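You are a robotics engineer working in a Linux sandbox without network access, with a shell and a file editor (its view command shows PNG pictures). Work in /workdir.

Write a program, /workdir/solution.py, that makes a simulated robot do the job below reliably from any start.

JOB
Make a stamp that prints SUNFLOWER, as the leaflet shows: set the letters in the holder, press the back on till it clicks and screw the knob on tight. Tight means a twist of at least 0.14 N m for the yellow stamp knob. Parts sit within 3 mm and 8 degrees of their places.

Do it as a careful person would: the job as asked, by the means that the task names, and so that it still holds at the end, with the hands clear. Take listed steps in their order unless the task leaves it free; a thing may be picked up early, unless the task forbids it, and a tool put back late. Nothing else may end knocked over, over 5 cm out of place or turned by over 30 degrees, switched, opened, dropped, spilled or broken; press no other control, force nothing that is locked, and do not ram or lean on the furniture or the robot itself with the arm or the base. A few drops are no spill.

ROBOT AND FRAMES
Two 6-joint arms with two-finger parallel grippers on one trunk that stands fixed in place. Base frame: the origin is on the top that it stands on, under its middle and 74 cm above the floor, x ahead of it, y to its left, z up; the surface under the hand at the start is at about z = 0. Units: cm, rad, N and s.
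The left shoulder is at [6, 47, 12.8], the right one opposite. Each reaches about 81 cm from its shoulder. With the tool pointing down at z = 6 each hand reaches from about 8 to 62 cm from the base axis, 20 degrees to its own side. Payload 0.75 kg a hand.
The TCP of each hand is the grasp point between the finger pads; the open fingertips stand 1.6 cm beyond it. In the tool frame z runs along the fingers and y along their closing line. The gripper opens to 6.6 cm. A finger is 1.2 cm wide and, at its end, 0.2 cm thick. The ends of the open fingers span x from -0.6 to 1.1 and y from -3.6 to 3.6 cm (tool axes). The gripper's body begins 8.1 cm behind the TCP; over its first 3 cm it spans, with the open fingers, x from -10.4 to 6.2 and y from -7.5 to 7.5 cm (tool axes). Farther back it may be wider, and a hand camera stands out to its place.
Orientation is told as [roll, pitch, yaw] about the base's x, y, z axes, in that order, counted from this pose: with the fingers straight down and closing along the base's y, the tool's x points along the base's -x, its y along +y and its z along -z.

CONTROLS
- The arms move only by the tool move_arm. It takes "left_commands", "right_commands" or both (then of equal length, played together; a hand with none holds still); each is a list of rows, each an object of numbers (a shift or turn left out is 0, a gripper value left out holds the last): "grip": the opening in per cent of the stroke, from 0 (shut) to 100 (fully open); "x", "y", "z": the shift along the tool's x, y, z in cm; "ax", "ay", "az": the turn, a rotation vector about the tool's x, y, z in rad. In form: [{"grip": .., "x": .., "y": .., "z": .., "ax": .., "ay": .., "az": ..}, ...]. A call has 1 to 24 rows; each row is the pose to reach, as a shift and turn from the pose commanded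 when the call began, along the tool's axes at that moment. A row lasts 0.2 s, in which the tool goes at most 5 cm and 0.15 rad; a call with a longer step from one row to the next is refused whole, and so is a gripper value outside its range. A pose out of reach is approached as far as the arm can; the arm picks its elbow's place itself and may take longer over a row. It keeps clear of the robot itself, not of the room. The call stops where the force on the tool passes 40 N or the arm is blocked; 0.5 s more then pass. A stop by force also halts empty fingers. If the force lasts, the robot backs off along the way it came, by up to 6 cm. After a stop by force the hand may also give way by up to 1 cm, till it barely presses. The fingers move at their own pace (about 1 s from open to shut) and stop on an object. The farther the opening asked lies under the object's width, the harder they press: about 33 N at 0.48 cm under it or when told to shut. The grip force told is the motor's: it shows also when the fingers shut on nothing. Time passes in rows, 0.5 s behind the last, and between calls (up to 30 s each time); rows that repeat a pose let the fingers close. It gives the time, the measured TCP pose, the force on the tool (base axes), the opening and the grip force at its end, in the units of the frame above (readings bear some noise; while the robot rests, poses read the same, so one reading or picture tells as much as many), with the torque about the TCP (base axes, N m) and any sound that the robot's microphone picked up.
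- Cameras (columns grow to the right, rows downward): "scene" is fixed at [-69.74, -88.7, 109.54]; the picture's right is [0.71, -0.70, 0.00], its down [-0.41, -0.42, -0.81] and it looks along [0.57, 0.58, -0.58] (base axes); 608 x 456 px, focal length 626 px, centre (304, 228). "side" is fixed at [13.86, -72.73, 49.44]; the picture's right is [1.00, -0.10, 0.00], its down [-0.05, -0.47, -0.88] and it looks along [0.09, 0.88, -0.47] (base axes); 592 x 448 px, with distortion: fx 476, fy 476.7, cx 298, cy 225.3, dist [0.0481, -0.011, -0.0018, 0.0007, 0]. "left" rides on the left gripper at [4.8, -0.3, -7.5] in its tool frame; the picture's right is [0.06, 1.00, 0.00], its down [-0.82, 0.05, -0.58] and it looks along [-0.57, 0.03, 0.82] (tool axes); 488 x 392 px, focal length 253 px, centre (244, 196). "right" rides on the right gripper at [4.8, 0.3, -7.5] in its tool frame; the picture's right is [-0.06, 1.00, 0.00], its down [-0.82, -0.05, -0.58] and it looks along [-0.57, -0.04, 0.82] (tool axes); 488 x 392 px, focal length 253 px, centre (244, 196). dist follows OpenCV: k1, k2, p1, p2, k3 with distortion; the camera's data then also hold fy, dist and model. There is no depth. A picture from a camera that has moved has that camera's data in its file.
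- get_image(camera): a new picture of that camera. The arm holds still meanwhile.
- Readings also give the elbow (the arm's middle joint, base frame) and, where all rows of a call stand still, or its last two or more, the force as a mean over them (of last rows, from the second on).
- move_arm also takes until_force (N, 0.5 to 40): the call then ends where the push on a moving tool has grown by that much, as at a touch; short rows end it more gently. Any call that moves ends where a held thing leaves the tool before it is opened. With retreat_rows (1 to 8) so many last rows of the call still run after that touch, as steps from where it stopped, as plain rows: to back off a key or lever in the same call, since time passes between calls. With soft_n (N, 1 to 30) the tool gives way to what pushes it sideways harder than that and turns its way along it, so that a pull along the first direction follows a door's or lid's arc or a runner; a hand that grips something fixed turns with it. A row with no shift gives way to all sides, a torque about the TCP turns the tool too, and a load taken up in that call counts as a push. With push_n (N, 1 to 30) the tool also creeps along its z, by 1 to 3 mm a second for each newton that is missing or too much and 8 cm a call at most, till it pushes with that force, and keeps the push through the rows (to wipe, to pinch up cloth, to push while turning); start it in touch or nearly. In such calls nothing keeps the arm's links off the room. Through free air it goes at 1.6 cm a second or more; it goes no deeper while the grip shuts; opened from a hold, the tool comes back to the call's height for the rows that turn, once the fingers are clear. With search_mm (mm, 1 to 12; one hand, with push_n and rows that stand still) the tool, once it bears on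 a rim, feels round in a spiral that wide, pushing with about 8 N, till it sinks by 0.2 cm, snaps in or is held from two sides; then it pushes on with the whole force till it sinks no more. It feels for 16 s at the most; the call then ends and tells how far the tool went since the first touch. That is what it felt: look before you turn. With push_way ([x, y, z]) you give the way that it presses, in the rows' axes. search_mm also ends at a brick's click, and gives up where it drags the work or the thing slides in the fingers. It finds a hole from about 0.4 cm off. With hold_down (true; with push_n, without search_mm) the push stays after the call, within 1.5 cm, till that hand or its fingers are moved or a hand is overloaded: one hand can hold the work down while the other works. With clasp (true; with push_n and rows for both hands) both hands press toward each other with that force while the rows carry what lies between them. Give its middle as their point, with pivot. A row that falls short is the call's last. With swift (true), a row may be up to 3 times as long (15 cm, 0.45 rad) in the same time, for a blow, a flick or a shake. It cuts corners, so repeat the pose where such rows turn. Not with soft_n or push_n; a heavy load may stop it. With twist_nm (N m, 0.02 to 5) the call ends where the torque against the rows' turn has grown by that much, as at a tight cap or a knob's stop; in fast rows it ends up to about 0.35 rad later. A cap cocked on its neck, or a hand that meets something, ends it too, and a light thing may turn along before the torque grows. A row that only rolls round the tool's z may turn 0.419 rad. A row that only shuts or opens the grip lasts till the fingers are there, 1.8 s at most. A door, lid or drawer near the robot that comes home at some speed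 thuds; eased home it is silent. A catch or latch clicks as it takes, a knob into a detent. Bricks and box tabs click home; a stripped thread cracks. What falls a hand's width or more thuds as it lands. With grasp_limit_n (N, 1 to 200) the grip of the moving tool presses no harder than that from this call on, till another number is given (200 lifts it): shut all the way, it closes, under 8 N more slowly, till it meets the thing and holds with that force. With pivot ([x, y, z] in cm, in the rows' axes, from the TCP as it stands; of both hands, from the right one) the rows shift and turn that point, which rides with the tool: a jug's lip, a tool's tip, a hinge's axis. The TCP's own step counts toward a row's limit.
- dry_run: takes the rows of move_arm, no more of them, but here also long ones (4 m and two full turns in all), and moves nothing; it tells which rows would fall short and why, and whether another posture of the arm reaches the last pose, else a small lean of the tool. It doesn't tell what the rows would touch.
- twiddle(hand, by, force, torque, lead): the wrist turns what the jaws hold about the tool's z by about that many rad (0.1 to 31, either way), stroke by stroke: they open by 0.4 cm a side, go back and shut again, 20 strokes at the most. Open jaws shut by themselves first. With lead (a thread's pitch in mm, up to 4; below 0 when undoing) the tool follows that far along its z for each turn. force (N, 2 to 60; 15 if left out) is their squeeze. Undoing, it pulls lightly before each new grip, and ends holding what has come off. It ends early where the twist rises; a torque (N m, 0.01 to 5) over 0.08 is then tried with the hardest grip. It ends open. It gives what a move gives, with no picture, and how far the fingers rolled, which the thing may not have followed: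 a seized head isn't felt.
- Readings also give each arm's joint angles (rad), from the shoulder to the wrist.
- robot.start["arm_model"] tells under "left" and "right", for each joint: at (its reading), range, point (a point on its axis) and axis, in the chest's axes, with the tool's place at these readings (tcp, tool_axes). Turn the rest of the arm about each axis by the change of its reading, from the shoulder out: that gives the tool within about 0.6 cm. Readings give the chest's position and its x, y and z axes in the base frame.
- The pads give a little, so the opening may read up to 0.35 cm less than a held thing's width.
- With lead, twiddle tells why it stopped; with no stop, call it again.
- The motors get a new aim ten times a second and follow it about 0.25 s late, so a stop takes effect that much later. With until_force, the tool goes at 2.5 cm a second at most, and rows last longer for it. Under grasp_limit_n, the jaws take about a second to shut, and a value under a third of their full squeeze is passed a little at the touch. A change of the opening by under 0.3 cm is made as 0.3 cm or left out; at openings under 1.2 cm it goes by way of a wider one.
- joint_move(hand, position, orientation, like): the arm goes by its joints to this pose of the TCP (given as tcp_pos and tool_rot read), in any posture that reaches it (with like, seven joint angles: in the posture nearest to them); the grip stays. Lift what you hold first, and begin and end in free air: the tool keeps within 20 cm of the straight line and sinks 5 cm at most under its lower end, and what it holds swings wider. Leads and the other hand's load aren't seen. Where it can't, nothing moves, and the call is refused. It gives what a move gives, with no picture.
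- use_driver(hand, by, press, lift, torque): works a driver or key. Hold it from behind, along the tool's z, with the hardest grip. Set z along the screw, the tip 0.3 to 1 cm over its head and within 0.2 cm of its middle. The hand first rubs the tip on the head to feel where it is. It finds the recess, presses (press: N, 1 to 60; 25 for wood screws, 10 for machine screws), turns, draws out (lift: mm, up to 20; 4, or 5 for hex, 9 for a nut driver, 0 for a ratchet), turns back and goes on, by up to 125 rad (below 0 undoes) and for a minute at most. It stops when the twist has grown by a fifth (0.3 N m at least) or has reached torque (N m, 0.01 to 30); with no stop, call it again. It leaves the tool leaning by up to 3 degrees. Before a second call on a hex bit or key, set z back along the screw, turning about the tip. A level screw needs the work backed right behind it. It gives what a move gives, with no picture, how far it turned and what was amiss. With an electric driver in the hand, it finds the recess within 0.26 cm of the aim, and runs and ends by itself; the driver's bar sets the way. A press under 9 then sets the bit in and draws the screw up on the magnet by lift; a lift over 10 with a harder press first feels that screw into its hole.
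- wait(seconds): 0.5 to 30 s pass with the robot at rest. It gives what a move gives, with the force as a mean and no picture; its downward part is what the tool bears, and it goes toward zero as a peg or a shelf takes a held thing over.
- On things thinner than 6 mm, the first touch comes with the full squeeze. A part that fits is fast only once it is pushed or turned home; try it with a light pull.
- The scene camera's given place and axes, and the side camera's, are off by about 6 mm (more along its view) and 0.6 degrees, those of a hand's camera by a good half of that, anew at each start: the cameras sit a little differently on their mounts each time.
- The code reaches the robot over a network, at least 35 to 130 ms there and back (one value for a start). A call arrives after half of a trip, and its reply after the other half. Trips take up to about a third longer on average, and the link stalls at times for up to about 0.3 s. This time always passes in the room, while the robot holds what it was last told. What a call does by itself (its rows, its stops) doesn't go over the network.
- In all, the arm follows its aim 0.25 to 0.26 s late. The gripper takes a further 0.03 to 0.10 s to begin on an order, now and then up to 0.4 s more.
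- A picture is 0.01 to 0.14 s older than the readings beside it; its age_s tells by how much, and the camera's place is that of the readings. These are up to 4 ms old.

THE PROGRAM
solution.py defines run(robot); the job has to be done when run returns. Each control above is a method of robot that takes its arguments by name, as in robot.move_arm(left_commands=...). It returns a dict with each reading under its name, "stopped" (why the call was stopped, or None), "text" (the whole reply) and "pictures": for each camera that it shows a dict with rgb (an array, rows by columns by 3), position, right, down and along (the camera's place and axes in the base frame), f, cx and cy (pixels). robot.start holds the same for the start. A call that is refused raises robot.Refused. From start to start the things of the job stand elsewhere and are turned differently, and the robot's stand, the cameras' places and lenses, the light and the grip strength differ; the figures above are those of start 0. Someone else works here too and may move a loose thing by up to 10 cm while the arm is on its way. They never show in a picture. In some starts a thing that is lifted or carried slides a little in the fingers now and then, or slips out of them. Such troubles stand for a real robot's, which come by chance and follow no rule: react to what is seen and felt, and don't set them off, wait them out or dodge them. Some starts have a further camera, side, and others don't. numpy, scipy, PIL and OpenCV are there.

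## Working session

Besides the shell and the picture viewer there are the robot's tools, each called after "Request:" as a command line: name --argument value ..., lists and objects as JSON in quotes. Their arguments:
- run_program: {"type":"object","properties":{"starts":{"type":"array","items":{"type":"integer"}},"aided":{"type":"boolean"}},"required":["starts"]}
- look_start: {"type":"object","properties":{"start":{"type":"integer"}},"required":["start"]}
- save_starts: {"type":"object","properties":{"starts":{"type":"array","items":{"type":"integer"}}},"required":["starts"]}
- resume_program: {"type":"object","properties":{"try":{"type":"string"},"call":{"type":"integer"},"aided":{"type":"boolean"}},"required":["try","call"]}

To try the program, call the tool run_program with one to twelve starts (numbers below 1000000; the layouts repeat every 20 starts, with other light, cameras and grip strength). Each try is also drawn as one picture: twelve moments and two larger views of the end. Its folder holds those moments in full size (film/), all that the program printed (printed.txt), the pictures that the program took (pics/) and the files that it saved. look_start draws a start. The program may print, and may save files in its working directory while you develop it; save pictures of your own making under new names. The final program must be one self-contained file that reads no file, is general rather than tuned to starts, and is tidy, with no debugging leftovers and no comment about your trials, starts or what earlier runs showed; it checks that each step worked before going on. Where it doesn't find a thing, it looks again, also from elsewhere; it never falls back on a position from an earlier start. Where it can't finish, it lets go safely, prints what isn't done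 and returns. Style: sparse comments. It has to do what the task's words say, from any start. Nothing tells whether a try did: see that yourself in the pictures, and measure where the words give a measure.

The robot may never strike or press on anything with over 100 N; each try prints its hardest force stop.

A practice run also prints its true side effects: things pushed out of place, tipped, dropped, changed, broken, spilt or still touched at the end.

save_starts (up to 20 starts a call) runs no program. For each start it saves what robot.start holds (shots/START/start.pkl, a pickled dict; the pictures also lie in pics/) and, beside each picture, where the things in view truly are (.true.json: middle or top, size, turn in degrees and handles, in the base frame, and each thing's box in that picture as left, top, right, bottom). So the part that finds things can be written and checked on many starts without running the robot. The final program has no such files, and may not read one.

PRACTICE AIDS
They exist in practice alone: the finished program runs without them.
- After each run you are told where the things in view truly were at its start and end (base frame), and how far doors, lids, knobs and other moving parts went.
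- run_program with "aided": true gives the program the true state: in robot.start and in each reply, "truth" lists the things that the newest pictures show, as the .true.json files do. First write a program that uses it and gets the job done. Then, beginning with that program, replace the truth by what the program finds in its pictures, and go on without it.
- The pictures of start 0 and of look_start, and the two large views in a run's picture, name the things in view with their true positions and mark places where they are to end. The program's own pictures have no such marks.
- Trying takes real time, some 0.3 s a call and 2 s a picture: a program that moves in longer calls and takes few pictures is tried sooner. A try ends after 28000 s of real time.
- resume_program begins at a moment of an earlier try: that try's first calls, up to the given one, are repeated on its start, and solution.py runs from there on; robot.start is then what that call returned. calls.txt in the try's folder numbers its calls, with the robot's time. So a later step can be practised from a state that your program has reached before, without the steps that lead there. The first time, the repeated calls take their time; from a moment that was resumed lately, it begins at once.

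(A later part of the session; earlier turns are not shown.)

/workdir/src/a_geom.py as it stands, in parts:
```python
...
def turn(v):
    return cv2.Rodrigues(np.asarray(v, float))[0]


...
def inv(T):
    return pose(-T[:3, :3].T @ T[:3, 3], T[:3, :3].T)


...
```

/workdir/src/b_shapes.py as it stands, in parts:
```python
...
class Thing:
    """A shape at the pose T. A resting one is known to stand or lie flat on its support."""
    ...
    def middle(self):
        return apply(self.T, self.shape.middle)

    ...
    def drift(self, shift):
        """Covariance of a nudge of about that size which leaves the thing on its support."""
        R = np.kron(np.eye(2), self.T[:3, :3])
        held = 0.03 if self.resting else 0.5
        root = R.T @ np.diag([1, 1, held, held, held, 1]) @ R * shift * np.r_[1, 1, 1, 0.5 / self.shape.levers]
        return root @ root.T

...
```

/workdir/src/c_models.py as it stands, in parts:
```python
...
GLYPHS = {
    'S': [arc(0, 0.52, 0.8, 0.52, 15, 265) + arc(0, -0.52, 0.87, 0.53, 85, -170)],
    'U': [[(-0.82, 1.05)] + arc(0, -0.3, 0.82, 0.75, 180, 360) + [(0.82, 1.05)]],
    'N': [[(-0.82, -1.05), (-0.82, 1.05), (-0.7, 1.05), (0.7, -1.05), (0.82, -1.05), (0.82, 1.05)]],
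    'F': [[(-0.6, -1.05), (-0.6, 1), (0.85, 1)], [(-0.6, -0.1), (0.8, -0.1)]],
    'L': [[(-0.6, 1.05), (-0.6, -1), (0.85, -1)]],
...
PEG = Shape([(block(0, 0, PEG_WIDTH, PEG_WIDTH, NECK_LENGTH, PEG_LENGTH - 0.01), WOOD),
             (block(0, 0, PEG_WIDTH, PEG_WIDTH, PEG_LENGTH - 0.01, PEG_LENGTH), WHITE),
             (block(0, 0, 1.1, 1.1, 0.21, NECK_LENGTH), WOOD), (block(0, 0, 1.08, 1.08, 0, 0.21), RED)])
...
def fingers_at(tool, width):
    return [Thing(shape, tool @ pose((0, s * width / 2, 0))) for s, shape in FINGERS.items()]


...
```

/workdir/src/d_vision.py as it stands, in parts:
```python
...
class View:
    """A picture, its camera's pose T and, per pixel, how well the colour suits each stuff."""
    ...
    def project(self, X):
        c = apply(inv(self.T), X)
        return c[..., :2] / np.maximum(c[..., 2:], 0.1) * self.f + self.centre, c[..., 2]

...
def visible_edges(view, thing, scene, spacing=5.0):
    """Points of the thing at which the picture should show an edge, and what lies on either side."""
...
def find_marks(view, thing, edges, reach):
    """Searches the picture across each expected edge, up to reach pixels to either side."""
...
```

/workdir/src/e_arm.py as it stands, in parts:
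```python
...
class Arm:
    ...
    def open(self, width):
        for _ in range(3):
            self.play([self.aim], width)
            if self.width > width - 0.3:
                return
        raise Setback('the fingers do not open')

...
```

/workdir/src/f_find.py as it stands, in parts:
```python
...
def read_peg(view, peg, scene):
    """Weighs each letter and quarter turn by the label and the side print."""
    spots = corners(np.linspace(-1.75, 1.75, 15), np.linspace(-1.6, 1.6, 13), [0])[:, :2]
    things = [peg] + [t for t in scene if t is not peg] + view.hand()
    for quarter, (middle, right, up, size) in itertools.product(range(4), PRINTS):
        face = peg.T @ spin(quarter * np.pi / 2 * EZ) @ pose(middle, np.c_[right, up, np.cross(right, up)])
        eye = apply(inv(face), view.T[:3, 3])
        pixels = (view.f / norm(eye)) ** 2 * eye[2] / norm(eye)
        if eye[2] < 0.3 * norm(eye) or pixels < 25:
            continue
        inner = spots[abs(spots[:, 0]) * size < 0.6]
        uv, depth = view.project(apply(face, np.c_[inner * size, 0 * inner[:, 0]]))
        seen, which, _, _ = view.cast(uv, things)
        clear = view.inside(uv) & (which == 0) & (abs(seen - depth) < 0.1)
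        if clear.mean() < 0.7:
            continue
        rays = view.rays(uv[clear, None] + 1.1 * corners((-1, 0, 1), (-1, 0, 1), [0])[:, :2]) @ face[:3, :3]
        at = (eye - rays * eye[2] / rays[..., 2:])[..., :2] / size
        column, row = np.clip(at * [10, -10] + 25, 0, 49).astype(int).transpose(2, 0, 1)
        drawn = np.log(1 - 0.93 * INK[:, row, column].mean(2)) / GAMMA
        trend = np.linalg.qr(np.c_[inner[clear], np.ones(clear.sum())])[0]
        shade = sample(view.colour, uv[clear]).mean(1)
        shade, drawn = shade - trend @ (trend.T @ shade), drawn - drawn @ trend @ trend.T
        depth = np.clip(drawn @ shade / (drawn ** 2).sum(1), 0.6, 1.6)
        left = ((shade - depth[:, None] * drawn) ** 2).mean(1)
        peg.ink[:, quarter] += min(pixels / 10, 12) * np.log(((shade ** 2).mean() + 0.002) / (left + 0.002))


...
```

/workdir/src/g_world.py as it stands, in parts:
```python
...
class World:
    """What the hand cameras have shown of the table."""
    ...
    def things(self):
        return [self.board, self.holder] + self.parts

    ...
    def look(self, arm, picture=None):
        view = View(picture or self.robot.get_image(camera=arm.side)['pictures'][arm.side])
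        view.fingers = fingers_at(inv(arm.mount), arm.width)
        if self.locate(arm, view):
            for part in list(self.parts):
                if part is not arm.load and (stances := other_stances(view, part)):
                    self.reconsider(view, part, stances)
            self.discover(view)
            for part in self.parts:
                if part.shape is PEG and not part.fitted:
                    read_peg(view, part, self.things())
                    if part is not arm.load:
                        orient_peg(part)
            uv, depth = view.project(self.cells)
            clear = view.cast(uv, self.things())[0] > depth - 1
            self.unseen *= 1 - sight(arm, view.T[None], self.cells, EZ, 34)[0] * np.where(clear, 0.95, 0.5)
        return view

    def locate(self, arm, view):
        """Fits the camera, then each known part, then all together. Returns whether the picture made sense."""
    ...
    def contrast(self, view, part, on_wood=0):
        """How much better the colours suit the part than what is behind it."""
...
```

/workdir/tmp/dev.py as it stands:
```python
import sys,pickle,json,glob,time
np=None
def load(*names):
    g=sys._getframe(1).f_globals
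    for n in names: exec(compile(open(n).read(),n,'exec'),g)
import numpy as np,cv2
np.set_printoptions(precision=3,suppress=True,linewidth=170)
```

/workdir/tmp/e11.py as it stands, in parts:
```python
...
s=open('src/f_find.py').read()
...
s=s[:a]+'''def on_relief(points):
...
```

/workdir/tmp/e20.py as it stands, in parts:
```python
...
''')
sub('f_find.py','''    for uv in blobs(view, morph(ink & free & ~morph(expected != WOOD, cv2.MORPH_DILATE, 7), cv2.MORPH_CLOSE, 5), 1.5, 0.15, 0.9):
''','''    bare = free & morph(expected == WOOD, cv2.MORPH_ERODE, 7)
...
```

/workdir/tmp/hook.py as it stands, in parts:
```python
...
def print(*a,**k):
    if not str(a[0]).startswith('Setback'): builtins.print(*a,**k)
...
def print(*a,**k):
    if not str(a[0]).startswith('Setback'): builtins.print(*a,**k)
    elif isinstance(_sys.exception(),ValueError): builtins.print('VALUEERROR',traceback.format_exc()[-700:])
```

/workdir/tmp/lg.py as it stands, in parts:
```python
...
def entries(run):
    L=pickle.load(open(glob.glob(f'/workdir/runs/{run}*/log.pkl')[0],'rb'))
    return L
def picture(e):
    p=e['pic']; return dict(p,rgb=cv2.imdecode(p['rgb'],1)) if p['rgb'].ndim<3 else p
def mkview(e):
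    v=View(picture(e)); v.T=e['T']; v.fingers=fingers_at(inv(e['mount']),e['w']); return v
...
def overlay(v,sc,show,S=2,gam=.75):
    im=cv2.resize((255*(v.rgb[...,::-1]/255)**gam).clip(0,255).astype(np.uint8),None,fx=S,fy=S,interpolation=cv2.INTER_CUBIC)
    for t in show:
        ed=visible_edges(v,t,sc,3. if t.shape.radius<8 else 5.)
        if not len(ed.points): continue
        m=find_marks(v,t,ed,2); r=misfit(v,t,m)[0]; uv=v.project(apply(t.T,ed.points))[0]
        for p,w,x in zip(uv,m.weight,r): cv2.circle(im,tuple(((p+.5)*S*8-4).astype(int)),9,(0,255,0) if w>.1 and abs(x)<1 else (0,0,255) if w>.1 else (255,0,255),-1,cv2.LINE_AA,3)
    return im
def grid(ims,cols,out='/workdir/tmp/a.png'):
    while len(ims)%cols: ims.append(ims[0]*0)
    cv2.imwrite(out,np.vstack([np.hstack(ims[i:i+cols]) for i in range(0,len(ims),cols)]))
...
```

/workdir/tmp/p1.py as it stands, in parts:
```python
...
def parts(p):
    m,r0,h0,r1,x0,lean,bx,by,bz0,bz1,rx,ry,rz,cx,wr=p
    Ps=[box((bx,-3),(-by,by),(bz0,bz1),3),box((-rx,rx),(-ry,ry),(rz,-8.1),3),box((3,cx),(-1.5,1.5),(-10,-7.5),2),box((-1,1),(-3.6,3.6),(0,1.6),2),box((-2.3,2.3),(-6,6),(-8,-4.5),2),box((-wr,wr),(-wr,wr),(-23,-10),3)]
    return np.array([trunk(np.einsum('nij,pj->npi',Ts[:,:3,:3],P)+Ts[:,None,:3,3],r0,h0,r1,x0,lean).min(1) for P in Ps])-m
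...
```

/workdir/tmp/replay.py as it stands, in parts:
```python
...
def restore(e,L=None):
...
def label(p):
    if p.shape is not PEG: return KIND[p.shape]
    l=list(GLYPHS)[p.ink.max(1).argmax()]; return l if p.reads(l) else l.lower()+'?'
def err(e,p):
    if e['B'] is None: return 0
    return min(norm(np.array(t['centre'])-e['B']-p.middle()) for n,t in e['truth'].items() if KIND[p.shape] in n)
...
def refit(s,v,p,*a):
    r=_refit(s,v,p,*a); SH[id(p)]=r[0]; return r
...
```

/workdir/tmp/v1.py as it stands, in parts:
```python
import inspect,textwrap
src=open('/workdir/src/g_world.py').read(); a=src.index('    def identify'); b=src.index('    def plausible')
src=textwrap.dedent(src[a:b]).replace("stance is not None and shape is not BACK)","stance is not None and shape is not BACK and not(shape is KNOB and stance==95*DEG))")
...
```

Request:
resume_program --try "034_start425" --call 404 --aided true

```text
start 425: the program ran to its end; ended at 1439 s after 288 calls; force stops 0; side effects: none; picture: runs/035_start425/film.png
truly, at the start (base frame, cm): letter o peg middle [30.7, 8.5, 3.1], turned 119.0 degrees; letter f peg middle [28.5, 29.0, 3.3], turned -90.0 degrees; letter s peg middle [28.9, -7.9, 3.1], turned 146.0 degrees; letter w peg middle [33.0, -30.0, 3.1], turned -59.0 degrees; letter e peg middle [11.2, 9.6, 0.8], turned 81.0 degrees; letter r peg middle [18.4, 1.8, 3.1], turned 35.0 degrees; letter n peg middle [13.5, -16.4, 0.8], turned -49.0 degrees; letter l peg middle [12.7, -5.8, 2.2], turned 38.0 degrees; letter u peg middle [16.1, -5.2, 3.1], turned -144.0 degrees; stamp back middle [36.5, 23.5, 2.0], turned 65.0 degrees; yellow stamp knob middle [42.9, -3.6, 2.7], turned -99.0 degrees; letter y peg middle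 [28.5, -18.5, 3.3], turned -90.0 degrees; letter holder middle [24.0, 3.0, 4.1], turned -90.0 degrees; letter a peg middle [28.5, 24.5, 3.3], turned -90.0 degrees; stamp board middle [31.5, 3.0, 1.4], turned -90.0 degrees; letter d peg middle [21.5, 29.0, 3.3], turned -90.0 degrees
truly, at the end (base frame, cm): letter o peg middle [24.0, 1.2, 3.4], turned 90.0 degrees; letter f peg middle [24.0, 4.7, 3.4], turned -90.0 degrees; letter s peg middle [24.0, 10.0, 3.4], turned -90.0 degrees; letter e peg middle [24.0, -2.3, 3.4], turned -91.0 degrees; letter r peg middle [24.0, -4.1, 3.4], turned -90.0 degrees; letter n peg middle [24.0, 6.5, 3.4], turned 90.0 degrees; letter l peg middle [24.0, 3.0, 3.4], turned -90.0 degrees; letter u peg middle [24.0, 8.2, 3.4], turned -90.0 degrees; stamp back middle [24.0, 3.0, 6.6], turned 90.0 degrees; yellow stamp knob middle [24.0, 3.0, 8.5], turned -158.0 degrees; letter d peg middle [21.5, 29.0, 3.3], turned -90.0 degrees; letter a peg middle [28.5, 24.5, 3.3], turned -90.0 degrees; letter y peg middle [28.5, -18.5, 3.3], turned -90.0 degrees
t1439 real1510 cpu87 looks69 ['1215:it is not where it was seen']
```

```bash
cd /workdir; head -60 runs/035_start425/log.txt | cut -c1-170; grep -n -B6 -A6 SETBACK runs/035_start425/log.txt | cut -c1-170
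```

```text
   0.0 c0 >> set_letter 4
   0.0 c0 PLAN L [-23.52, -12.97, 0.67] up0.01 right pitch -43.04 cost 1.75 ('stop', [-2.0, -5.7, 0.9], np.float64(1.0)) 6.1s
 905.8 c6 look 0 r 6.0s 0.88/174 h48 mv [0.3, 2.5, -0.8] R:0.69/r1 O:0.71/o1 W:0.82/w1 f?:0.96/e1 L:0.77/l2
 916.1 c8 look 1 r 1.2s 0.73/41 h0 mv [0.8, -3.6, 1.7] f?:0.90/e1 L:0.72/l4
 923.2 c13 look 2 r 3.8s 0.86/179 h49 mv [-1.4, 3.2, -1.6] F:0.96/f1 back~:0.53/0 R:0.92/r1 S:0.71/s1 O:1.00/o1 L*:0.55/l5
 923.2 c13    picked 1.38 [2.4, 0.6, 2.1, 143.6, 120.9, 63.0]
 923.2 c13 >> put_down
 932.2 c15 look 3 r 1.2s 0.88/408 h121 mv [0.1, -1.3, -0.2] F:0.96/f1 back~:0.93/0 R:0.86/r1 S:1.00/s1 U:0.96/u1 N:1.00/n1 O:0.96/o1 W:0.96/w1 L*:0.83/l2
 936.1 c17 look 4 r 0.5s 0.88/317 h221 mv [0.3, -0.5, 1.0] O:1.00/o1 W:0.99/w1 L*:0.91/l1
 941.7 c21 look 5 r 1.0s 0.86/430 h155 mv [-0.1, 0.4, -0.4] F:0.97/f1 back~:0.90/0 R:0.81/r1 U:1.00/u1 N:0.99/n1 O:0.99/o1 W:0.96/w1 L:1.00/l1
 941.7 c21 PLAN L [-2.07, -5.49, 3.04] up1.00 right pitch -15.0 cost 0.0 final 0.0s
 948.4 c24 look 6 r 0.8s 0.88/457 h62 mv [-0.2, -0.4, 0.5] F:0.97/f1 knob:0.88/2 N:1.00/n1 O:0.97/o1 W:0.97/w1 L:0.93/l1
 951.7 c26 look 7 r 0.7s 0.81/352 h108 mv [0.0, -0.1, -0.1] O:1.00/o1 W:0.96/w1 L:1.00/l1
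 956.9 c30 look 8 r 0.9s 0.85/406 h79 mv [-0.2, -0.0, -0.2] F:1.00/f1 S:1.00/s1 knob:0.88/2 N:0.97/n1 O:0.99/o1 W:0.99/w1 L*:0.99/l1
 956.9 c30    picked 1.38 [0.2, 0.0, 0.5, 8.8, 12.4, -0.7]
 960.3 c32 look 9 r 0.7s 0.88/371 h64 mv [0.2, 0.3, -0.2] A:0.82/a1 R:0.94/r1 D:0.96/d1 O:0.82/o1 W:1.00/w1 L*:0.87/l1 e?:0.95/e1
 963.0 c34 look 10 r 0.8s 0.90/356 h76 mv [0.2, -0.5, 0.1] A:0.88/a1 R:0.82/r1 D:0.78/d1 S:1.00/s1 O:0.99/o1 W:1.00/w1 L*:0.98/l0 e?:0.87/e1
 963.0 c34    lower [-0.8, -0.0, 46.3, -2.5, 1.7, -1.1] [-1.0, 0.8, 1.3]
 965.8 c36 look 11 r 0.9s 0.90/324 h86 mv [-0.0, 0.2, 0.0] A:0.89/a1 R:0.87/r1 D:0.78/d1 S:1.00/s1 U:1.00/u1 N:1.00/n1 O:1.00/o1 W:1.00/w1 L*:0.89/l0 e?:0.76/e1
 965.8 c36    lower [-0.3, 0.1, 27.3, 7.4, 3.8, -1.1] [-0.3, 0.4, 1.8]
 965.8 c36    before [-0.3, 0.1, 27.3, 7.4, 3.8, -1.1] [-0.3, 0.4, 1.8]
 971.8 c39    felt [-0.9, 0.1, 9.1, -2.1, 0.8, 3.5] [0.1, 0.4, 2.1]
 977.0 c43 look 12 r 1.7s 0.87/389 h109 mv [0.1, -0.3, -0.3] A:0.82/a1 F:0.99/f1 R:0.83/r1 D:0.80/d1 S:1.00/s1 U:1.00/u1 N:0.98/n1 O:0.98/o1 W:1.00/w1 L:1.00/l1 e?:0.76/e
 977.0 c43 >> set_letter 7
 977.0 c43 >> inspect e?
 989.0 c46 look 13 l 1.7s 0.95/520 h59 mv [0.9, -0.0, 0.1] D:0.78/d1 S:1.00/s1 e?:0.96/e1
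 989.0 c46 PLAN e? [-26.48, 10.44, 0.75] up0.00 left pitch -45.1 cost 0.5 ('stop', [5.1, -10.9, 1.6], np.float64(0.0)) 1.7s
1001.7 c50 look 14 l 1.2s 1.00/0 h0 mv [-1.5, -0.6, 0.4] e?:0.98/e1
1007.1 c52 look 15 l 0.7s 1.00/0 h0 mv [0.7, 0.0, 0.5] e?:0.58/e1
1011.7 c55 look 16 l 0.7s 1.00/0 h0 mv [-0.4, 0.1, -0.8] e?*:0.61/e1
1011.7 c55    picked 1.38 [1.3, 0.0, -0.2, 2.0, 3.9, 1.7]
1011.7 c55 >> put_down
1017.8 c57 look 17 l 0.9s 0.93/490 h0 mv [-0.5, 1.0, -0.0] Y:0.93/y1 e?*:0.82/e2
1021.3 c59 look 18 l 0.6s 0.86/366 h0 mv [0.9, -0.7, 0.2] e?*:0.83/e2
1027.9 c63 look 19 l 0.6s 0.92/518 h0 mv [-0.8, 0.1, -0.6] Y:0.93/y1 e?:0.90/e1
1027.9 c63 PLAN e? [5.26, -12.79, 1.64] up0.00 right pitch 29.73 cost 0.25 ('stop', [11.0, -0.9, 0.9], np.float64(1.0)) 1.4s
1039.6 c67 look 20 r 0.5s 0.89/472 h50 mv [-0.1, 0.5, 0.7] knob:0.96/1 e?:1.00/e1
1043.0 c69 look 21 r 0.4s 0.89/303 h0 mv [0.5, -0.2, 0.1] e?:0.99/e1
1047.9 c73 look 22 r 1.4s 0.88/411 h65 mv [-0.3, 0.2, -0.4] knob:0.96/1 e?*:0.99/e1
1047.9 c73    picked 1.38 [0.2, 0.0, -0.9, 0.6, -19.2, 0.6]
1047.9 c73 >> put_down
1054.6 c75 look 23 r 0.2s 1.00/21 h0 mv [-0.7, -0.1, -0.1] e?*:0.89/e1
1057.5 c77 look 24 r 1.2s 0.76/227 h0 mv [0.1, -0.1, 0.4] e?*:0.85/e2 LOST knob:0.38/1
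1064.4 c81 look 25 r 0.3s 0.95/62 h0 mv [-0.5, -0.0, -1.3] E:0.90/e1
1064.4 c81 PLAN E [10.75, -0.68, 3.04] up1.00 left pitch -15.05 cost 0.0 final 0.0s
1075.6 c85 look 26 l 0.7s 0.82/297 h0 mv [0.0, -0.9, 0.4] E:0.90/e1 +knob:0.00/12
1078.8 c87 look 27 l 0.6s 0.89/284 h0 mv [0.6, 0.6, -0.2] E:0.97/e1 knob:0.71/15
1084.8 c92 look 28 l 0.9s 0.87/304 h0 mv [-0.4, 0.1, 0.0] E*:0.78/e1
1084.8 c92    picked 1.38 [-0.3, 0.2, -0.4, 9.0, 5.0, -5.5]
1088.1 c94 look 29 l 1.6s 0.88/385 h44 mv [0.4, -0.6, -0.5] O:1.00/o1 W:0.86/w1 E*:0.93/e1
1092.2 c96 look 30 l 1.5s 0.86/362 h44 mv [-0.1, 0.8, 1.0] O:1.00/o1 W:1.00/w1 E*:0.92/e1
1092.2 c96    lower [-0.2, -0.2, 46.6, 3.7, -5.2, 0.8] [0.7, -1.0, 1.7]
1095.8 c98 look 31 l 1.9s 0.84/329 h69 mv [0.1, 0.0, 0.1] R:1.00/r1 O:1.00/o1 W:0.99/w1 E*:0.99/e2
1098.7 c99    lower [-0.0, 0.9, 25.4, 3.6, 3.3, -0.3] [-1.2, 4.7, -1.6]
1098.7 c99    before [-0.0, 0.9, 25.4, 3.6, 3.3, -0.3] [-1.2, 4.7, -1.6]
1102.8 c101    felt [-0.2, -0.4, 10.9, -0.5, 1.1, 0.9] [0.4, -1.4, 1.1]
1107.7 c105 look 32 l 1.7s 0.84/380 h96 mv [-0.0, -0.1, -0.5] Y:0.97/y1 O:1.00/o1 W:0.98/w1 E:0.98/e1
1107.7 c105 >> set_letter 8
1107.7 c105 PLAN R [-13.09, -1.16, 3.03] up1.00 right pitch -15.15 cost 0.0 final 0.0s
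1125.1 c110 look 33 r 2.0s 0.86/204 h70 mv [1.1, -0.0, 0.2] R:0.93/r1 W:1.00/w1 E:0.99/e1
90-1205.9 c159    bear 0 [-0.4, 3.5, 1.3, -0.31, -0.07, 0.02] [-7.49, -0.19, 7.35]
91-1208.8 c162 look 45 l 0.8s 0.92/515 h115 mv [0.2, -0.4, -0.8] Y:0.96/y1
92-1208.8 c162 >> screw_knob
93-1208.8 c162 >> start_knob
94-1208.8 c162 PLAN knob [11.74, -8.0, 2.39] up0.38 left pitch -29.96 cost 0.0 ('stop', [4.2, 23.4, 0.9], np.float64(1.0)) 2.0s
95-1215.4 c165 look 46 l 0.4s 0.83/396 h0 mv [-0.6, 0.5, 1.0] +knob:0.00/1 LOST knob:0.47/15
96:1215.4 c165 SETBACK it is not where it was seen ['fetch', 'g', 'pick', 'recheck']
97-1215.4 c165 >> screw_knob
98-1215.4 c165 >> start_knob
99-1215.4 c165 PLAN knob [11.42, -6.6, 2.64] up1.00 right pitch -15.01 cost 0.0 ('stop', [3.7, 2.6, 0.9], np.float64(1.0)) 1.8s
100-1227.8 c169 look 47 r 0.4s 0.87/369 h0 mv [0.1, 0.2, 0.3] knob:1.00/1
101-1231.0 c171 look 48 r 0.4s 0.77/293 h0 mv [0.0, -0.0, 0.1] knob:0.80/1
102-1236.1 c175 look 49 r 0.5s 0.92/332 h0 mv [-0.3, 0.0, -0.2] knob*:0.68/0
```

```bash
cd /workdir; python tmp/lg.py 035_start425 1 3 0 1 2 3 4 5; cat runs/034_start431/printed.txt; grep -c . runs/034_start431/log.txt; grep -E "press_back" -A12 runs/034_start431/log.txt | cut -c1-220 | head -40
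```

```text
t1198 real1892 cpu307 looks159 ['105:DROP U', '191:DROP N', '323:DROP L', '676:DROP W', '788:DROP R', '895:DROP back', '971:DROP knob']
350
 870.9 c442 >> press_back
 870.9 c442 PLAN back [0.99, 12.6, 1.96] up1.00 left pitch -0.04 cost 0 final 0.0s
 881.6 c446 look 124 l 1.0s 0.89/727 h29 mv [0.3, -0.1, 0.4] back~:0.88/0
 885.3 c448 look 125 l 0.9s 0.83/433 h0 mv [-0.2, 0.2, -0.1] back~:0.75/0
 892.0 c454 look 126 l 1.5s 0.91/588 h29 mv [0.2, -0.1, 0.2] back~*:0.88/1
 892.0 c454    picked 2.5 [0.6, 0.0, 0.4, 0.3, 0.9, 2.6]
 895.0 c455 DROP back [-2.41, 6.55, 7.73]
 895.0 c455 SETBACK DROP back ['swing', 'follow', 'order', 'order']
 901.4 c461 look 127 l 4.3s 0.84/766 h130 mv [0.2, 0.4, -0.2] E:1.00/e1 S:0.99/s1 O:1.00/o1 knob:0.90/1 U:0.99/u1 Y:0.96/y1 N:1.00/n1 W:0.72/w1 R:0.88/r1 +l?~:0.00/w40 +back~:0.00/2
 901.4 c461 >> press_back
 901.4 c461 PLAN back [0.82, 12.47, 2.02] up1.00 left pitch -14.72 cost 0.45 final 0.1s
 909.3 c464 look 128 l 2.9s 0.83/624 h47 mv [0.1, -0.3, 0.4] S:0.98/s1 Y:0.80/y1 back~:0.93/2
 915.5 c466 look 129 l 3.1s 0.71/482 h15 mv [-0.4, -0.0, -0.1] back~:0.89/0
 924.0 c471 look 130 l 2.6s 0.87/456 h42 mv [0.1, 0.2, -0.1] S:1.00/s1 U:0.77/u1 Y:0.73/y1 back~*:0.85/1
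 924.0 c471    picked 2.5 [1.3, 0.0, 0.1, -0.6, 8.4, -2.1]
 928.9 c473 look 131 l 2.5s 0.90/361 h0 mv [-0.1, 0.2, -0.6] Y:0.90/y1 back~*:0.88/1
 934.0 c475 look 132 l 2.7s 0.91/390 h0 mv [0.2, -0.1, 0.0] Y:0.89/y1 back~*:0.85/1 LOST l?:0.02/w40
 934.0 c475    lower [0.6, 0.6, 12.6, -2.0, -4.0, -2.6] [0.5, 0.2, 1.1]
 934.0 c475    before [0.6, 0.6, 12.6, -2.0, -4.0, -2.6] [0.5, 0.2, 1.1]
 942.9 c480    felt [-0.1, -0.2, 1.9, -1.1, 0.2, -1.7] [-1.0, 4.8, 2.6]
 944.1 c481    bear 8 [0.0, -0.1, 7.3, 0.04, -0.08, -0.01] [-7.48, 0.25, 7.73]
 945.3 c482    bear 14 [0.6, -1.0, 12.5, 0.01, -0.02, 0.0] [-7.49, 0.27, 7.72]
```

```bash
cd /workdir; cat > tmp/q.py <<'EOF'
from replay import *
L=entries('034_start425'); ims=[]
for i in (120,124,146,149):
    e=L[i]; w,a=restore(e); v=mkview(e)
    p=next(p for p in w.parts if label(p)=='e?')
    ed=visible_edges(v,p,w.things(),3.0); m=find_marks(v,p,ed,3)
    print(i,len(ed.points),len(m.weight),(m.weight>.1).sum(),w.contrast(v,p),w.refit(v,Thing(PEG,p.T),p.doubt+p.drift(.1),16*p.drift(.1)+4*p.doubt)[0] )
    im=overlay(v,w.things(),[p],4)[:300,700:1300]; ims.append(im[::-1,::-1])
grid(ims,2)
EOF
python tmp/q.py; sed -n 1,250p src/d_vision.py | sed -n '95,250p'
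```

```text
120 45 45 4 0.0 0.003472222222222222
124 43 43 1 0.0 0.0
146 46 46 19 0.0013616936 0.36363636363636365
149 43 43 2 0.00046088904 0.0

def pick(rows, keep):
    return type(rows)(*(column[keep] for column in rows))


def visible_edges(view, thing, scene, spacing=5.0):
    """Points of the thing at which the picture should show an edge, and what lies on either side."""
    s = thing.shape
    X = apply(thing.T, s.points)
    uv, depth = view.project(X)
    eye = apply(inv(thing.T), view.T[:3, 3]) - s.points
    front1, front2 = (eye * s.n1).sum(1) > 0, (eye * s.n2).sum(1) > 0
    sharp = (s.n1 * s.n2).sum(1) < 0.7
    keep = np.nonzero((depth > 1) & view.inside(uv, 4)
                      & ((front1 != front2) | front1 & (sharp | (s.owner < 0))))[0]
    run = view.project(X[keep] + s.steps[keep] @ thing.T[:3, :3].T)[0] - uv[keep]
    length = norm(run, axis=1)
    line = s.owner[keep] < 0
    count = np.cumsum(length / np.where(line, 2.5 * spacing, spacing)).astype(int)
    chosen = (np.diff(count, prepend=0) > 0) & (s.to_end[keep] * length / norm(s.steps[keep], axis=1) > 2)
    keep, line, across = keep[chosen], line[chosen], unit(run[chosen])[:, ::-1] * [1, -1]
    uv, depth = uv[keep], depth[keep]
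    things = [thing] + [t for t in scene if t is not thing] + view.hand()
    probes = uv[:, None] + np.array([-2.5, -0.3, 0.3, 2.5])[:, None] * across[:, None]
    d, which, stuff, normal = (a.reshape((len(uv), 4) + a.shape[1:])
                               for a in view.cast(probes.reshape(-1, 2), things))
    slack = 0.05 + 0.012 * depth
    free = (d[:, 1:3].min(1) > depth - slack) & (d.min(1) > depth - 8 * slack)
    own = ((which[:, 1:3] == 0) & (abs(d[:, 1:3] - depth[:, None]) < slack[:, None])).any(1)
    bent = (normal[:, 1] * normal[:, 2]).sum(1) < 0.8
    change = stuff[:, 1] != stuff[:, 2]
    clean = (stuff[:, 0] == stuff[:, 1]) & (stuff[:, 2] == stuff[:, 3])
    clean |= (stuff[:, :3] == (WOOD, WOOD, RED)).all(1) | (stuff[:, 1:] == (RED, WOOD, WOOD)).all(1)
    clean &= change | ((normal[:, ::2] * normal[:, 1::2]).sum(2).min(1) > 0.8)
    apart = abs(d[:, 1] - d[:, 2]) > 0.5
    ok = free & own & clean & np.where(line, (stuff == MAT).all(1), change | bent | apart)
    lit = np.where(change, 0, normal[:, 2, 2] - normal[:, 1, 2])
    return pick(Edges(s.points[keep], across, stuff[:, 1:3], lit, line), ok)


def find_marks(view, thing, edges, reach):
    """Searches the picture across each expected edge, up to reach pixels to either side."""
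    uv = view.project(apply(thing.T, edges.points))[0]
    offsets = np.arange(-2 * np.ceil(reach) - 5, 2 * np.ceil(reach) + 6) / 2
    grid = uv[:, None] + offsets[:, None] * edges.across[:, None]
    side = edges.across[:, ::-1] * [1, -1] * np.where(edges.line, 2.4, 0.8)[:, None]
    linear = np.mean([sample(view.light, grid + k * side[:, None]) for k in range(-2, 3)], 0)
    profile = linear ** (1 / GAMMA)
    suits = view.suit(grid)
    suits[..., MAT + 1:] = np.maximum(suits[..., MAT + 1:], 0.25 * (1 - suits[..., MAT, None]))
    rows = np.arange(len(uv))
    rise = profile[:, 6:-2] - profile[:, 2:-6]
    light = profile.mean(2)
    ridge = 3 * (light[:, 4:-4] - np.maximum(light[:, 8:], light[:, :-8]) / 2
                 - (light[:, 8:] + light[:, :-8]) / 4)
    strength = np.where(edges.line[:, None], ridge, norm(rise, axis=2))
    fit = (0.1 + suits[rows, :-8, edges.sides[:, 0]]) * (0.1 + suits[rows, 8:, edges.sides[:, 1]]) / 1.21
    fit *= np.where(edges.lit[:, None] * rise.sum(2) < -0.3 * norm(rise, axis=2), 0.35, 1)
    left, mid, right = strength[:, :-2], strength[:, 1:-1], strength[:, 2:]
    scale = np.where(edges.line, 8, 25)[:, None]
    quality = np.where((mid >= left) & (mid > right) & (mid > 4), fit[:, 1:-1] * mid / (abs(mid) + scale), 0)
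    quality *= view.inside(grid[:, 5:-5], 2)
    best = (quality * np.exp(-0.5 * (offsets[5:-5] / reach) ** 2)).argmax(1)
    # Blur is symmetric in linear light only, so the exact place is taken there.
    step = np.einsum('nok,nk->no', linear[:, 4:] - linear[:, :-4], rise[rows, best + 1])
    peak = np.where(edges.line[:, None], np.pad(ridge, ((0, 0), (2, 2)), 'edge'), step)
    top = best + 2 + np.argmax([peak[rows, best + k] for k in (2, 3, 4)], 0)
    a, b, c = (peak[rows, top + k] for k in (-1, 0, 1))
    shift = offsets[2:-2][top] + 0.25 * np.clip((a - c) / np.minimum(a - 2 * b + c, -1e-6), -1, 1)
    return Marks(edges.points, edges.across, uv + shift[:, None] * edges.across, quality[rows, best])


def misfit(view, thing, marks):
    """Pixel residuals of the marks and their derivatives by nudges of the camera and of the thing."""
    D = inv(view.T) @ thing.T
    c = apply(D, marks.points)
    xy = c[:, :2] / c[:, 2:]
    residual = ((xy * view.f + view.centre - marks.uv) * marks.across).sum(1)
    g = np.c_[marks.across, -(marks.across * xy).sum(1)] * view.f / c[:, 2:]
    h = g @ D[:3, :3]
    return residual, -np.c_[g, np.cross(c, g)], np.c_[h, np.cross(marks.points, h)]


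def trust(residual, marks, width):
    return marks.weight * np.maximum(1 - (residual / width) ** 2, 0) ** 2


def sigmas(shift, angle):
    return np.diag(1 / np.r_[np.broadcast_to(shift, 3), np.broadcast_to(angle, 3) * DEG] ** 2)


PIXEL_SIGMA = 0.8


def align(movers, sightings, reaches):
    """Fits the poses of views and things to the edges in the pictures.

    movers: (view or thing, prior pose, prior information). sightings: (view, thing, scene).
    Returns the information on the movers and, per sighting, the share of edges found and their number.
    """
    slot = {id(m[0]): slice(6 * i, 6 * i + 6) for i, m in enumerate(movers)}
    for reach in reaches:
        found = []
        for view, thing, scene in sightings:
            edges = visible_edges(view, thing, scene, 5.0 if thing.shape.radii.max() > 5 else 3.0)
            if reach > 6:
                edges = pick(edges, edges.sides[:, 0] != edges.sides[:, 1])
            found.append(find_marks(view, thing, edges, reach))
        for width in np.geomspace(1.5 * reach, max(1.2, 0.4 * reach), 5):
            H, b, shares = np.zeros((6 * len(movers),) * 2), np.zeros(6 * len(movers)), []
            for mover, prior, info in movers:
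                s = slot[id(mover)]
                H[s, s] += info
                b[s] += info @ gap(mover.T, prior)
            for (view, thing, _), marks in zip(sightings, found):
                residual, *derivatives = misfit(view, thing, marks)
                J = np.zeros((len(residual), len(b)))
                for owner, derivative in zip((view, thing), derivatives):
                    if id(owner) in slot:
                        J[:, slot[id(owner)]] = derivative
                w = trust(residual, marks, width) / max(PIXEL_SIGMA, 0.25 * width) ** 2
                H += J.T * w @ J
                b -= J.T @ (w * residual)
                good = (marks.weight > 0.1) & (abs(residual) < 1)
                shares.append((good.mean() if len(good) else 1, good.sum()))
            step = np.linalg.solve(H, b)
            for mover, _, _ in movers:
                mover.T = nudge(mover.T, step[slot[id(mover)]])
    return H, np.array(shares)


def search_pose(view, board, covariance, rng):
    """Coarse camera pose: the one, drawn around view.T, at which the mat's outline and colour fit best."""
    x, y = np.meshgrid(np.arange(-40, 40, 0.5), np.arange(-60, 60, 0.5))
    eye = view.T[:3, 3]
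    ray, _, solid, _ = board.shape.cast(eye, np.c_[x.ravel(), y.ravel(), np.full(x.size, MAT_TOP)] - eye)
    chart = np.zeros(x.size, np.float32)
    chart[ray] = board.shape.stuff[solid] == MAT
    uv = rng.uniform(0, view.size - 1, (3000, 2))
    uv = uv[view.cast(uv, view.hand())[1] < 0]
    seen = sample(view.suits[..., MAT].copy(), uv)
    weight = 1 - 0.6 * sample(view.suits[..., DARK].copy(), uv)
    local = view.rays(uv) @ view.T[:3, :3]
    mean, spread_, prior = np.zeros(6), covariance, np.linalg.inv(covariance)
    for blur in (3, 3, 2, 2, 1.5, 1.5, 1, 1, 1, 1):
        smooth = cv2.GaussianBlur(chart.reshape(x.shape), (0, 0), blur)
        draws = rng.multivariate_normal(mean, spread_, 500)
        poses = np.array([nudge(view.T, d) for d in draws])
        rays = local @ poses[:, :3, :3].transpose(0, 2, 1)
        t = (MAT_TOP - poses[:, None, 2, 3:]) / np.minimum(rays[..., 2:], -1e-2)
        expected = sample(smooth, (poses[:, None, :2, 3] + rays[..., :2] * t + [40, 60]).clip(0, 300) * 2)
        cost = (expected - seen) ** 2 @ weight + 0.5 * np.einsum('ni,ij,nj->n', draws, prior, draws)
        best = draws[np.argsort(cost)[:40]]
        spread_ = 0.7 * np.cov(best.T) + 0.3 * spread_
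        mean = best.mean(0)
    return nudge(view.T, mean)
```

View /workdir/tmp/a.png

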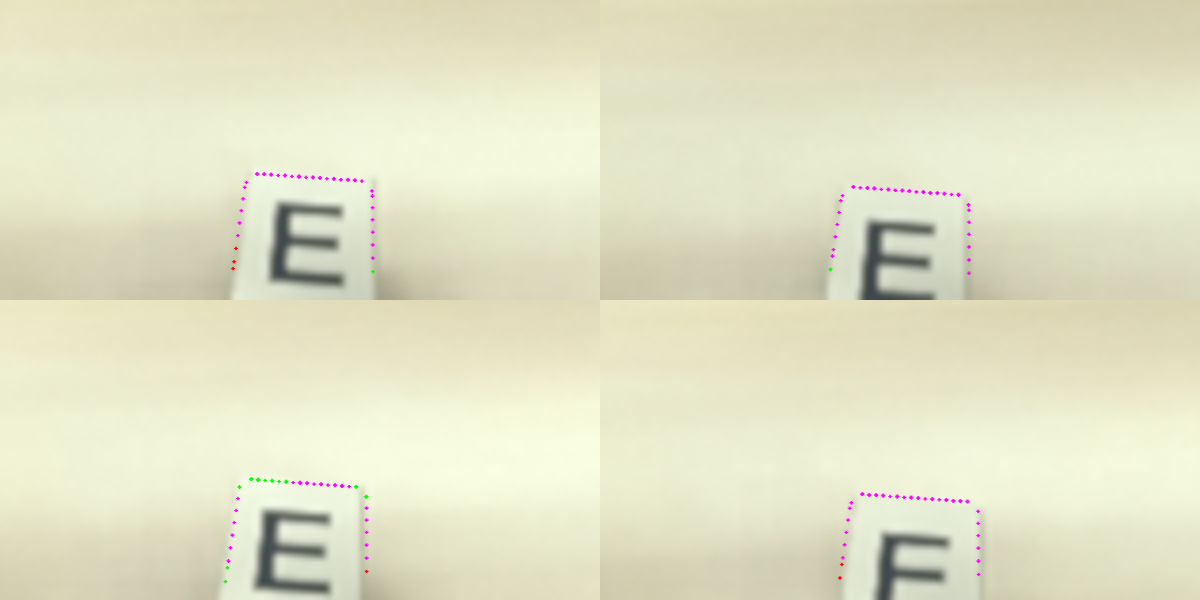

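```bash
cd /workdir; cat > /tmp/ed.py <<'EOF'
import sys; sys.path.insert(0,'tmp'); from sub import sub
sub('f_find.py','''    """Weighs each letter and quarter turn by the label and the side print."""
''','''    """The evidence of the label and the side print for each letter and quarter turn."""
    evidence = np.zeros(peg.ink.shape)
''')
sub('f_find.py','''        peg.ink[:, quarter] += min(pixels / 10, 12) * np.log(((shade ** 2).mean() + 0.002) / (left + 0.002))
''','''        evidence[:, quarter] += min(pixels / 10, 12) * np.log(((shade ** 2).mean() + 0.002) / (left + 0.002))
    return evidence
''')
sub('g_world.py','''                    read_peg(view, part, self.things())
''','''                    part.ink = part.ink + read_peg(view, part, self.things())
''')
EOF
python /tmp/ed.py; grep -n "ink" src/b_shapes.py src/c_models.py; cat > tmp/q.py <<'EOF'
from replay import *
import re
out=[]
for run in sorted(glob.glob('/workdir/runs/03[0234]_*/log.txt')):
    idx=[int(m.group(1)) for l in open(run) if 'LOST' in l and (m:=re.search(r'look (\d+)',l))]
    if not idx: continue
    name=run.split('/')[-2]; L=entries(name)
    for i in idx:
        e=L[i]
        rows=[]
        def lose(s,p,rows=rows):
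            if p.shape is PEG and not p.fitted:
                ev=read_peg(VIEW[0],p,s.things()); rows.append((label(p),round(ev.max(),1),round(10*err(e,p)),round(p.share,2),p.resting,list(GLYPHS)[ev.max(1).argmax()]))
            s.parts.remove(p)
        w,a=restore(e); World.lose=lose; v=View(picture(e)); VIEW=[v]; v.fingers=fingers_at(inv(a.mount),a.width); w.locate(a,v)
        for r in rows: out.append((r[1],name,i,*r))
print(len(out))
for o in sorted(out,reverse=True)[:45]: print(o[1:])
EOF
python tmp/q.py | sed 's/np.float64//g'
```

```text
src/b_shapes.py:92:        self.ink = np.zeros((len(GLYPHS), 4))
src/b_shapes.py:124:        return self.ink[i].max() - np.delete(self.ink, i, 0).max()
src/b_shapes.py:128:        ink = self.ink[list(GLYPHS).index(letter)]
src/b_shapes.py:129:        others = ink[1::2] if letter in HALF_TURN_ALIKE else ink[1:]
src/b_shapes.py:130:        return self.lead(letter) > SURE and ink[0] - others.max() > SURE
52
('034_start425', 120, 'e?', (8.4), 1, (0.04), True, 'L')
('032_start300', 66, 'l?', (4.2), 80, (0.28), False, 'W')
('033_start410', 10, 'O', (3.3), 29, (0.06), True, 'R')
('034_start425', 146, 'e?', (3.0), 1, (0.36), True, 'D')
('034_start425', 80, 'l?', (1.0), 59, 0, False, 'L')
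('030_start125', 14, 'l?', (0.3), 99, (0.22), False, 'Y')
('034_start436', 24, 'l?', (0.0), 70, 0, False, 'S')
('034_start432', 17, 'a?', (0.0), 39, (0.18), False, 'S')
('034_start431', 132, 'l?', (0.0), 40, (0.02), False, 'S')
('034_start431', 10, 'y?', (0.0), 4, (0.2), True, 'S')
('034_start429', 56, 's?', (0.0), 54, (0.12), False, 'S')
('034_start425', 182, 'e?', (0.0), 1, (0.0), True, 'S')
('034_start425', 179, 'e?', (0.0), 1, (0.0), True, 'S')
('034_start425', 161, 'e?', (0.0), 1, (0.0), True, 'S')
('034_start425', 158, 'e?', (0.0), 1, (0.01), True, 'S')
('034_start425', 155, 'e?', (0.0), 1, (0.0), True, 'S')
('034_start425', 152, 'e?', (0.0), 1, (0.0), True, 'S')
('034_start425', 149, 'e?', (0.0), 1, (0.0), True, 'S')
('034_start425', 124, 'e?', (0.0), 1, (0.01), True, 'S')
('034_start425', 117, 'e?', (0.0), 71, (0.1), True, 'S')
('033_start415', 25, 'l?', (0.0), 68, (0.32), False, 'S')
('033_start415', 15, 'N', (0.0), 1, (0.07), True, 'S')
('032_start316', 96, 'u?', (0.0), 2, (0.31), False, 'S')
('032_start316', 86, 'O', (0.0), 1, (0.39), True, 'S')
('032_start316', 70, 's?', (0.0), 223, (0.14), True, 'S')
('032_start315', 108, 's?', (0.0), 285, (0.32), True, 'S')
('032_start315', 61, 'l?', (0.0), 34, (0.23), False, 'S')
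('032_start315', 36, 's?', (0.0), 14, 0, True, 'S')
('032_start310', 49, 'y?', (0.0), 41, (0.01), False, 'S')
('032_start308', 51, 'E', (0.0), 13, (0.12), True, 'S')
('032_start306', 68, 'f?', (0.0), 34, (0.15), False, 'S')
('030_start133', 94, 's?', (0.0), 164, (0.1), True, 'S')
('030_start125', 113, 'y?', (-0.0), 38, 0, False, 'L')
('030_start124', 78, 's?', (0.0), 218, (0.32), True, 'S')
('034_start425', 7, 'O', (-0.3), 15, (0.19), True, 'Y')
('032_start313', 55, 'w?', (-0.3), 3, (0.34), True, 'L')
('032_start316', 37, 'l?', (-1.2), 28, (0.24), False, 'L')
('034_start425', 23, 'l?', (-2.1), 106, 0, False, 'Y')
('032_start317', 58, 'y?', (-2.1), 19, (0.36), False, 'Y')
('033_start404', 20, 'S', (-3.2), 45, (0.38), True, 'L')
('032_start308', 126, 'l?', (-4.0), 56, (0.19), False, 'L')
('034_start429', 24, 'l?', (-4.2), 17, (0.21), False, 'L')
('033_start414', 6, 'o?', (-9.7), 35, 0, True, 'Y')
('032_start308', 130, 'l?', (-10.7), 37, (0.27), False, 'Y')
('030_start124', 76, 'L', (-11.2), 48, (0.22), False, 'L')
```

```bash
cd /workdir; cp old/src_e21/f_find.py src/f_find.py; python - <<'EOF'
import sys; sys.path.insert(0,'tmp'); from sub import sub
sub('g_world.py','''                    part.ink = part.ink + read_peg(view, part, self.things())
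''','''                    read_peg(view, part, self.things())
''')
EOF
cat > tmp/q.py <<'EOF'
from replay import *
import re
out=[]
for run in sorted(glob.glob('/workdir/runs/03[02345]_*/log.txt')):
    idx=[int(m.group(1)) for l in open(run) if 'LOST' in l and (m:=re.search(r'look (\d+)',l))]
    if not idx: continue
    name=run.split('/')[-2]; L=entries(name)
    for i in idx:
        e=L[i]
        def lose(s,p):
            v=VIEW[0]; uv=v.project(p.middle())[0]
            if not p.fitted: out.append((round(float(min(*uv,*(v.size-uv)))),name,i,label(p),'err',round(10*err(e,p)),'sh',round(float(p.share),2),p.resting,'con',round(float(s.contrast(v,p)),2),'n',len(visible_edges(v,p,s.things(),3.).points)))
            s.parts.remove(p)
        w,a=restore(e); World.lose=lose; v=View(picture(e)); VIEW=[v]; v.fingers=fingers_at(inv(a.mount),a.width); w.locate(a,v)
for o in sorted(out): print(*o)
EOF
python tmp/q.py
```

```text
-734 032_start316 79 back err 7 sh 0.06 False con 0.0 n 34
-425 032_start306 62 back err 0 sh 0.07 False con 0.0 n 55
-179 032_start317 94 back err 3 sh 0.01 False con 0.01 n 29
-115 034_start431 10 y? err 4 sh 0.2 True con 0.02 n 33
-78 030_start125 31 back err 1 sh 0.3 False con 0.0 n 28
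-78 030_start133 95 back err 16 sh 0.23 True con -0.56 n 130
-40 034_start425 161 e? err 1 sh 0.0 True con 0.0 n 42
-37 034_start425 149 e? err 1 sh 0.0 True con 0.0 n 43
-37 034_start425 152 e? err 1 sh 0.0 True con 0.0 n 40
-37 034_start425 155 e? err 1 sh 0.0 True con 0.0 n 43
-36 032_start308 51 E err 13 sh 0.12 True con 0.06 n 83
-36 034_start425 158 e? err 1 sh 0.01 True con 0.0 n 42
-36 034_start425 179 e? err 1 sh 0.0 True con 0.0 n 42
-36 034_start425 182 e? err 1 sh 0.0 True con 0.0 n 43
-35 034_start425 124 e? err 1 sh 0.01 True con 0.0 n 43
-32 034_start425 146 e? err 1 sh 0.36 True con 0.0 n 46
-31 034_start421 90 knob err 1 sh 0.18 True con 0.0 n 44
-30 034_start425 120 e? err 1 sh 0.04 True con 0.0 n 45
-29 030_start124 16 back err 51 sh 0.0 False con 0.96 n 166
-23 033_start415 15 N err 1 sh 0.07 True con 0.14 n 27
-9 032_start304 17 back err 2 sh 0.12 False con 0.0 n 33
-5 032_start310 49 y? err 41 sh 0.01 False con 0.24 n 38
-5 033_start415 25 l? err 68 sh 0.32 False con 0.0 n 29
-2 034_start421 82 knob err 1 sh 0.39 True con 0.22 n 35
1 030_start124 14 back err 1 sh 0.33 False con 0.43 n 49
12 033_start410 19 back err 16 sh 0.38 True con -0.91 n 166
24 034_start429 118 knob err 0 sh 0.36 True con 1.0 n 101
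26 032_start314 65 back err 0 sh 0.0 False con 0.74 n 103
27 033_start416 10 knob err 1 sh 0.23 True con -0.02 n 45
29 033_start410 9 back err 8 sh 0.0 False con 0.84 n 189
29 033_start410 19 knob err 26 sh 0.0 True con -0.0 n 33
29 034_start420 93 knob err 14 sh 0.22 True con 0.99 n 60
31 034_start425 200 l? err 43 sh 0.0 False con -0.57 n 134
32 034_start429 24 l? err 17 sh 0.21 False con 0.86 n 58
35 032_start308 130 l? err 37 sh 0.27 False con -0.05 n 82
35 034_start429 56 s? err 54 sh 0.12 False con 0.94 n 49
37 032_start316 86 O err 1 sh 0.39 True con 0.11 n 35
39 034_start432 94 knob err 0 sh 0.38 True con 0.13 n 28
43 034_start436 24 l? err 70 sh 0.0 False con -0.87 n 62
44 034_start425 34 knob err 1 sh 0.36 True con 0.96 n 54
47 032_start308 126 l? err 56 sh 0.19 False con 0.46 n 57
52 035_start425 24 knob err 1 sh 0.38 True con 1.0 n 137
53 030_start124 76 L err 48 sh 0.22 False con -0.39 n 143
54 032_start300 33 back err 1 sh 0.0 False con 0.82 n 97
56 033_start419 14 back err 38 sh 0.0 True con -0.8 n 143
58 032_start313 55 w? err 3 sh 0.34 True con 0.25 n 104
58 034_start421 87 knob err 1 sh 0.05 True con 0.0 n 31
59 030_start124 78 s? err 218 sh 0.32 True con 0.54 n 38
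60 034_start425 24 L err 33 sh 0.37 False con 0.95 n 129
60 034_start425 195 s? err 54 sh 0.32 False con -0.78 n 101
62 033_start404 20 S err 45 sh 0.38 True con 0.5 n 79
64 032_start316 70 s? err 223 sh 0.14 True con 0.61 n 98
65 032_start315 36 s? err 14 sh 0.0 True con -0.72 n 102
65 033_start410 10 O err 29 sh 0.06 True con -0.81 n 154
66 034_start421 104 R err 68 sh 0.0 True con -1.0 n 98
68 030_start125 113 y? err 38 sh 0.0 False con -0.72 n 57
70 030_start124 37 back err 9 sh 0.0 False con 0.87 n 196
70 030_start133 85 back err 6 sh 0.28 True con 0.91 n 166
71 030_start137 83 back err 9 sh 0.37 True con 0.95 n 156
73 032_start300 66 l? err 80 sh 0.28 False con -0.09 n 52
77 032_start315 108 s? err 285 sh 0.32 True con 0.93 n 25
78 032_start304 51 back err 2 sh 0.0 False con 0.88 n 174
84 032_start317 58 y? err 19 sh 0.36 False con -0.82 n 142
85 033_start400 3 back err 74 sh 0.0 False con -1.0 n 161
91 032_start316 37 l? err 28 sh 0.24 False con -0.65 n 153
92 034_start425 80 l? err 59 sh 0.0 False con -0.25 n 56
96 030_start133 94 s? err 164 sh 0.1 True con 0.4 n 37
98 033_start414 6 knob err 4 sh 0.18 True con 0.99 n 58
102 033_start408 34 S err 32 sh 0.15 True con -0.95 n 63
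105 032_start314 132 knob err 35 sh 0.0 True con -1.0 n 55
107 030_start126 44 back err 50 sh 0.22 False con 0.89 n 142
107 032_start314 149 knob err 2 sh 0.3 True con 1.0 n 54
107 034_start420 83 knob err 1 sh 0.39 True con 0.82 n 29
117 034_start432 17 a? err 39 sh 0.18 False con -0.33 n 86
118 033_start415 3 knob err 85 sh 0.0 True con -1.0 n 64
118 034_start425 195 l? err 93 sh 0.08 False con -1.0 n 121
120 032_start316 74 back err 0 sh 0.0 False con 0.89 n 156
125 030_start134 27 back err 57 sh 0.0 False con -0.06 n 89
126 034_start425 7 O err 15 sh 0.19 True con 0.69 n 64
128 034_start425 14 l? err 69 sh 0.0 False con -0.98 n 47
136 030_start125 25 knob err 20 sh 0.22 True con -0.28 n 50
136 032_start316 96 u? err 2 sh 0.31 False con 0.92 n 28
137 032_start300 121 knob err 105 sh 0.0 True con -0.94 n 64
137 034_start425 117 e? err 71 sh 0.1 True con 0.34 n 183
147 032_start300 131 knob err 9 sh 0.23 True con 0.99 n 59
150 033_start414 12 back err 27 sh 0.0 True con -0.62 n 172
158 034_start425 23 l? err 106 sh 0.0 False con -0.61 n 42
169 032_start306 149 knob err 70 sh 0.0 True con -1.0 n 81
176 030_start126 79 knob err 8 sh 0.34 True con 0.98 n 84
178 033_start414 6 o? err 35 sh 0.0 True con -1.0 n 76
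178 033_start415 24 knob err 2 sh 0.32 True con 0.93 n 53
180 030_start125 14 l? err 99 sh 0.22 False con -0.8 n 39
183 034_start431 132 l? err 40 sh 0.02 False con -0.32 n 49
187 032_start315 61 l? err 34 sh 0.23 False con -0.28 n 32
190 032_start306 68 f? err 34 sh 0.15 False con -0.9 n 35
```

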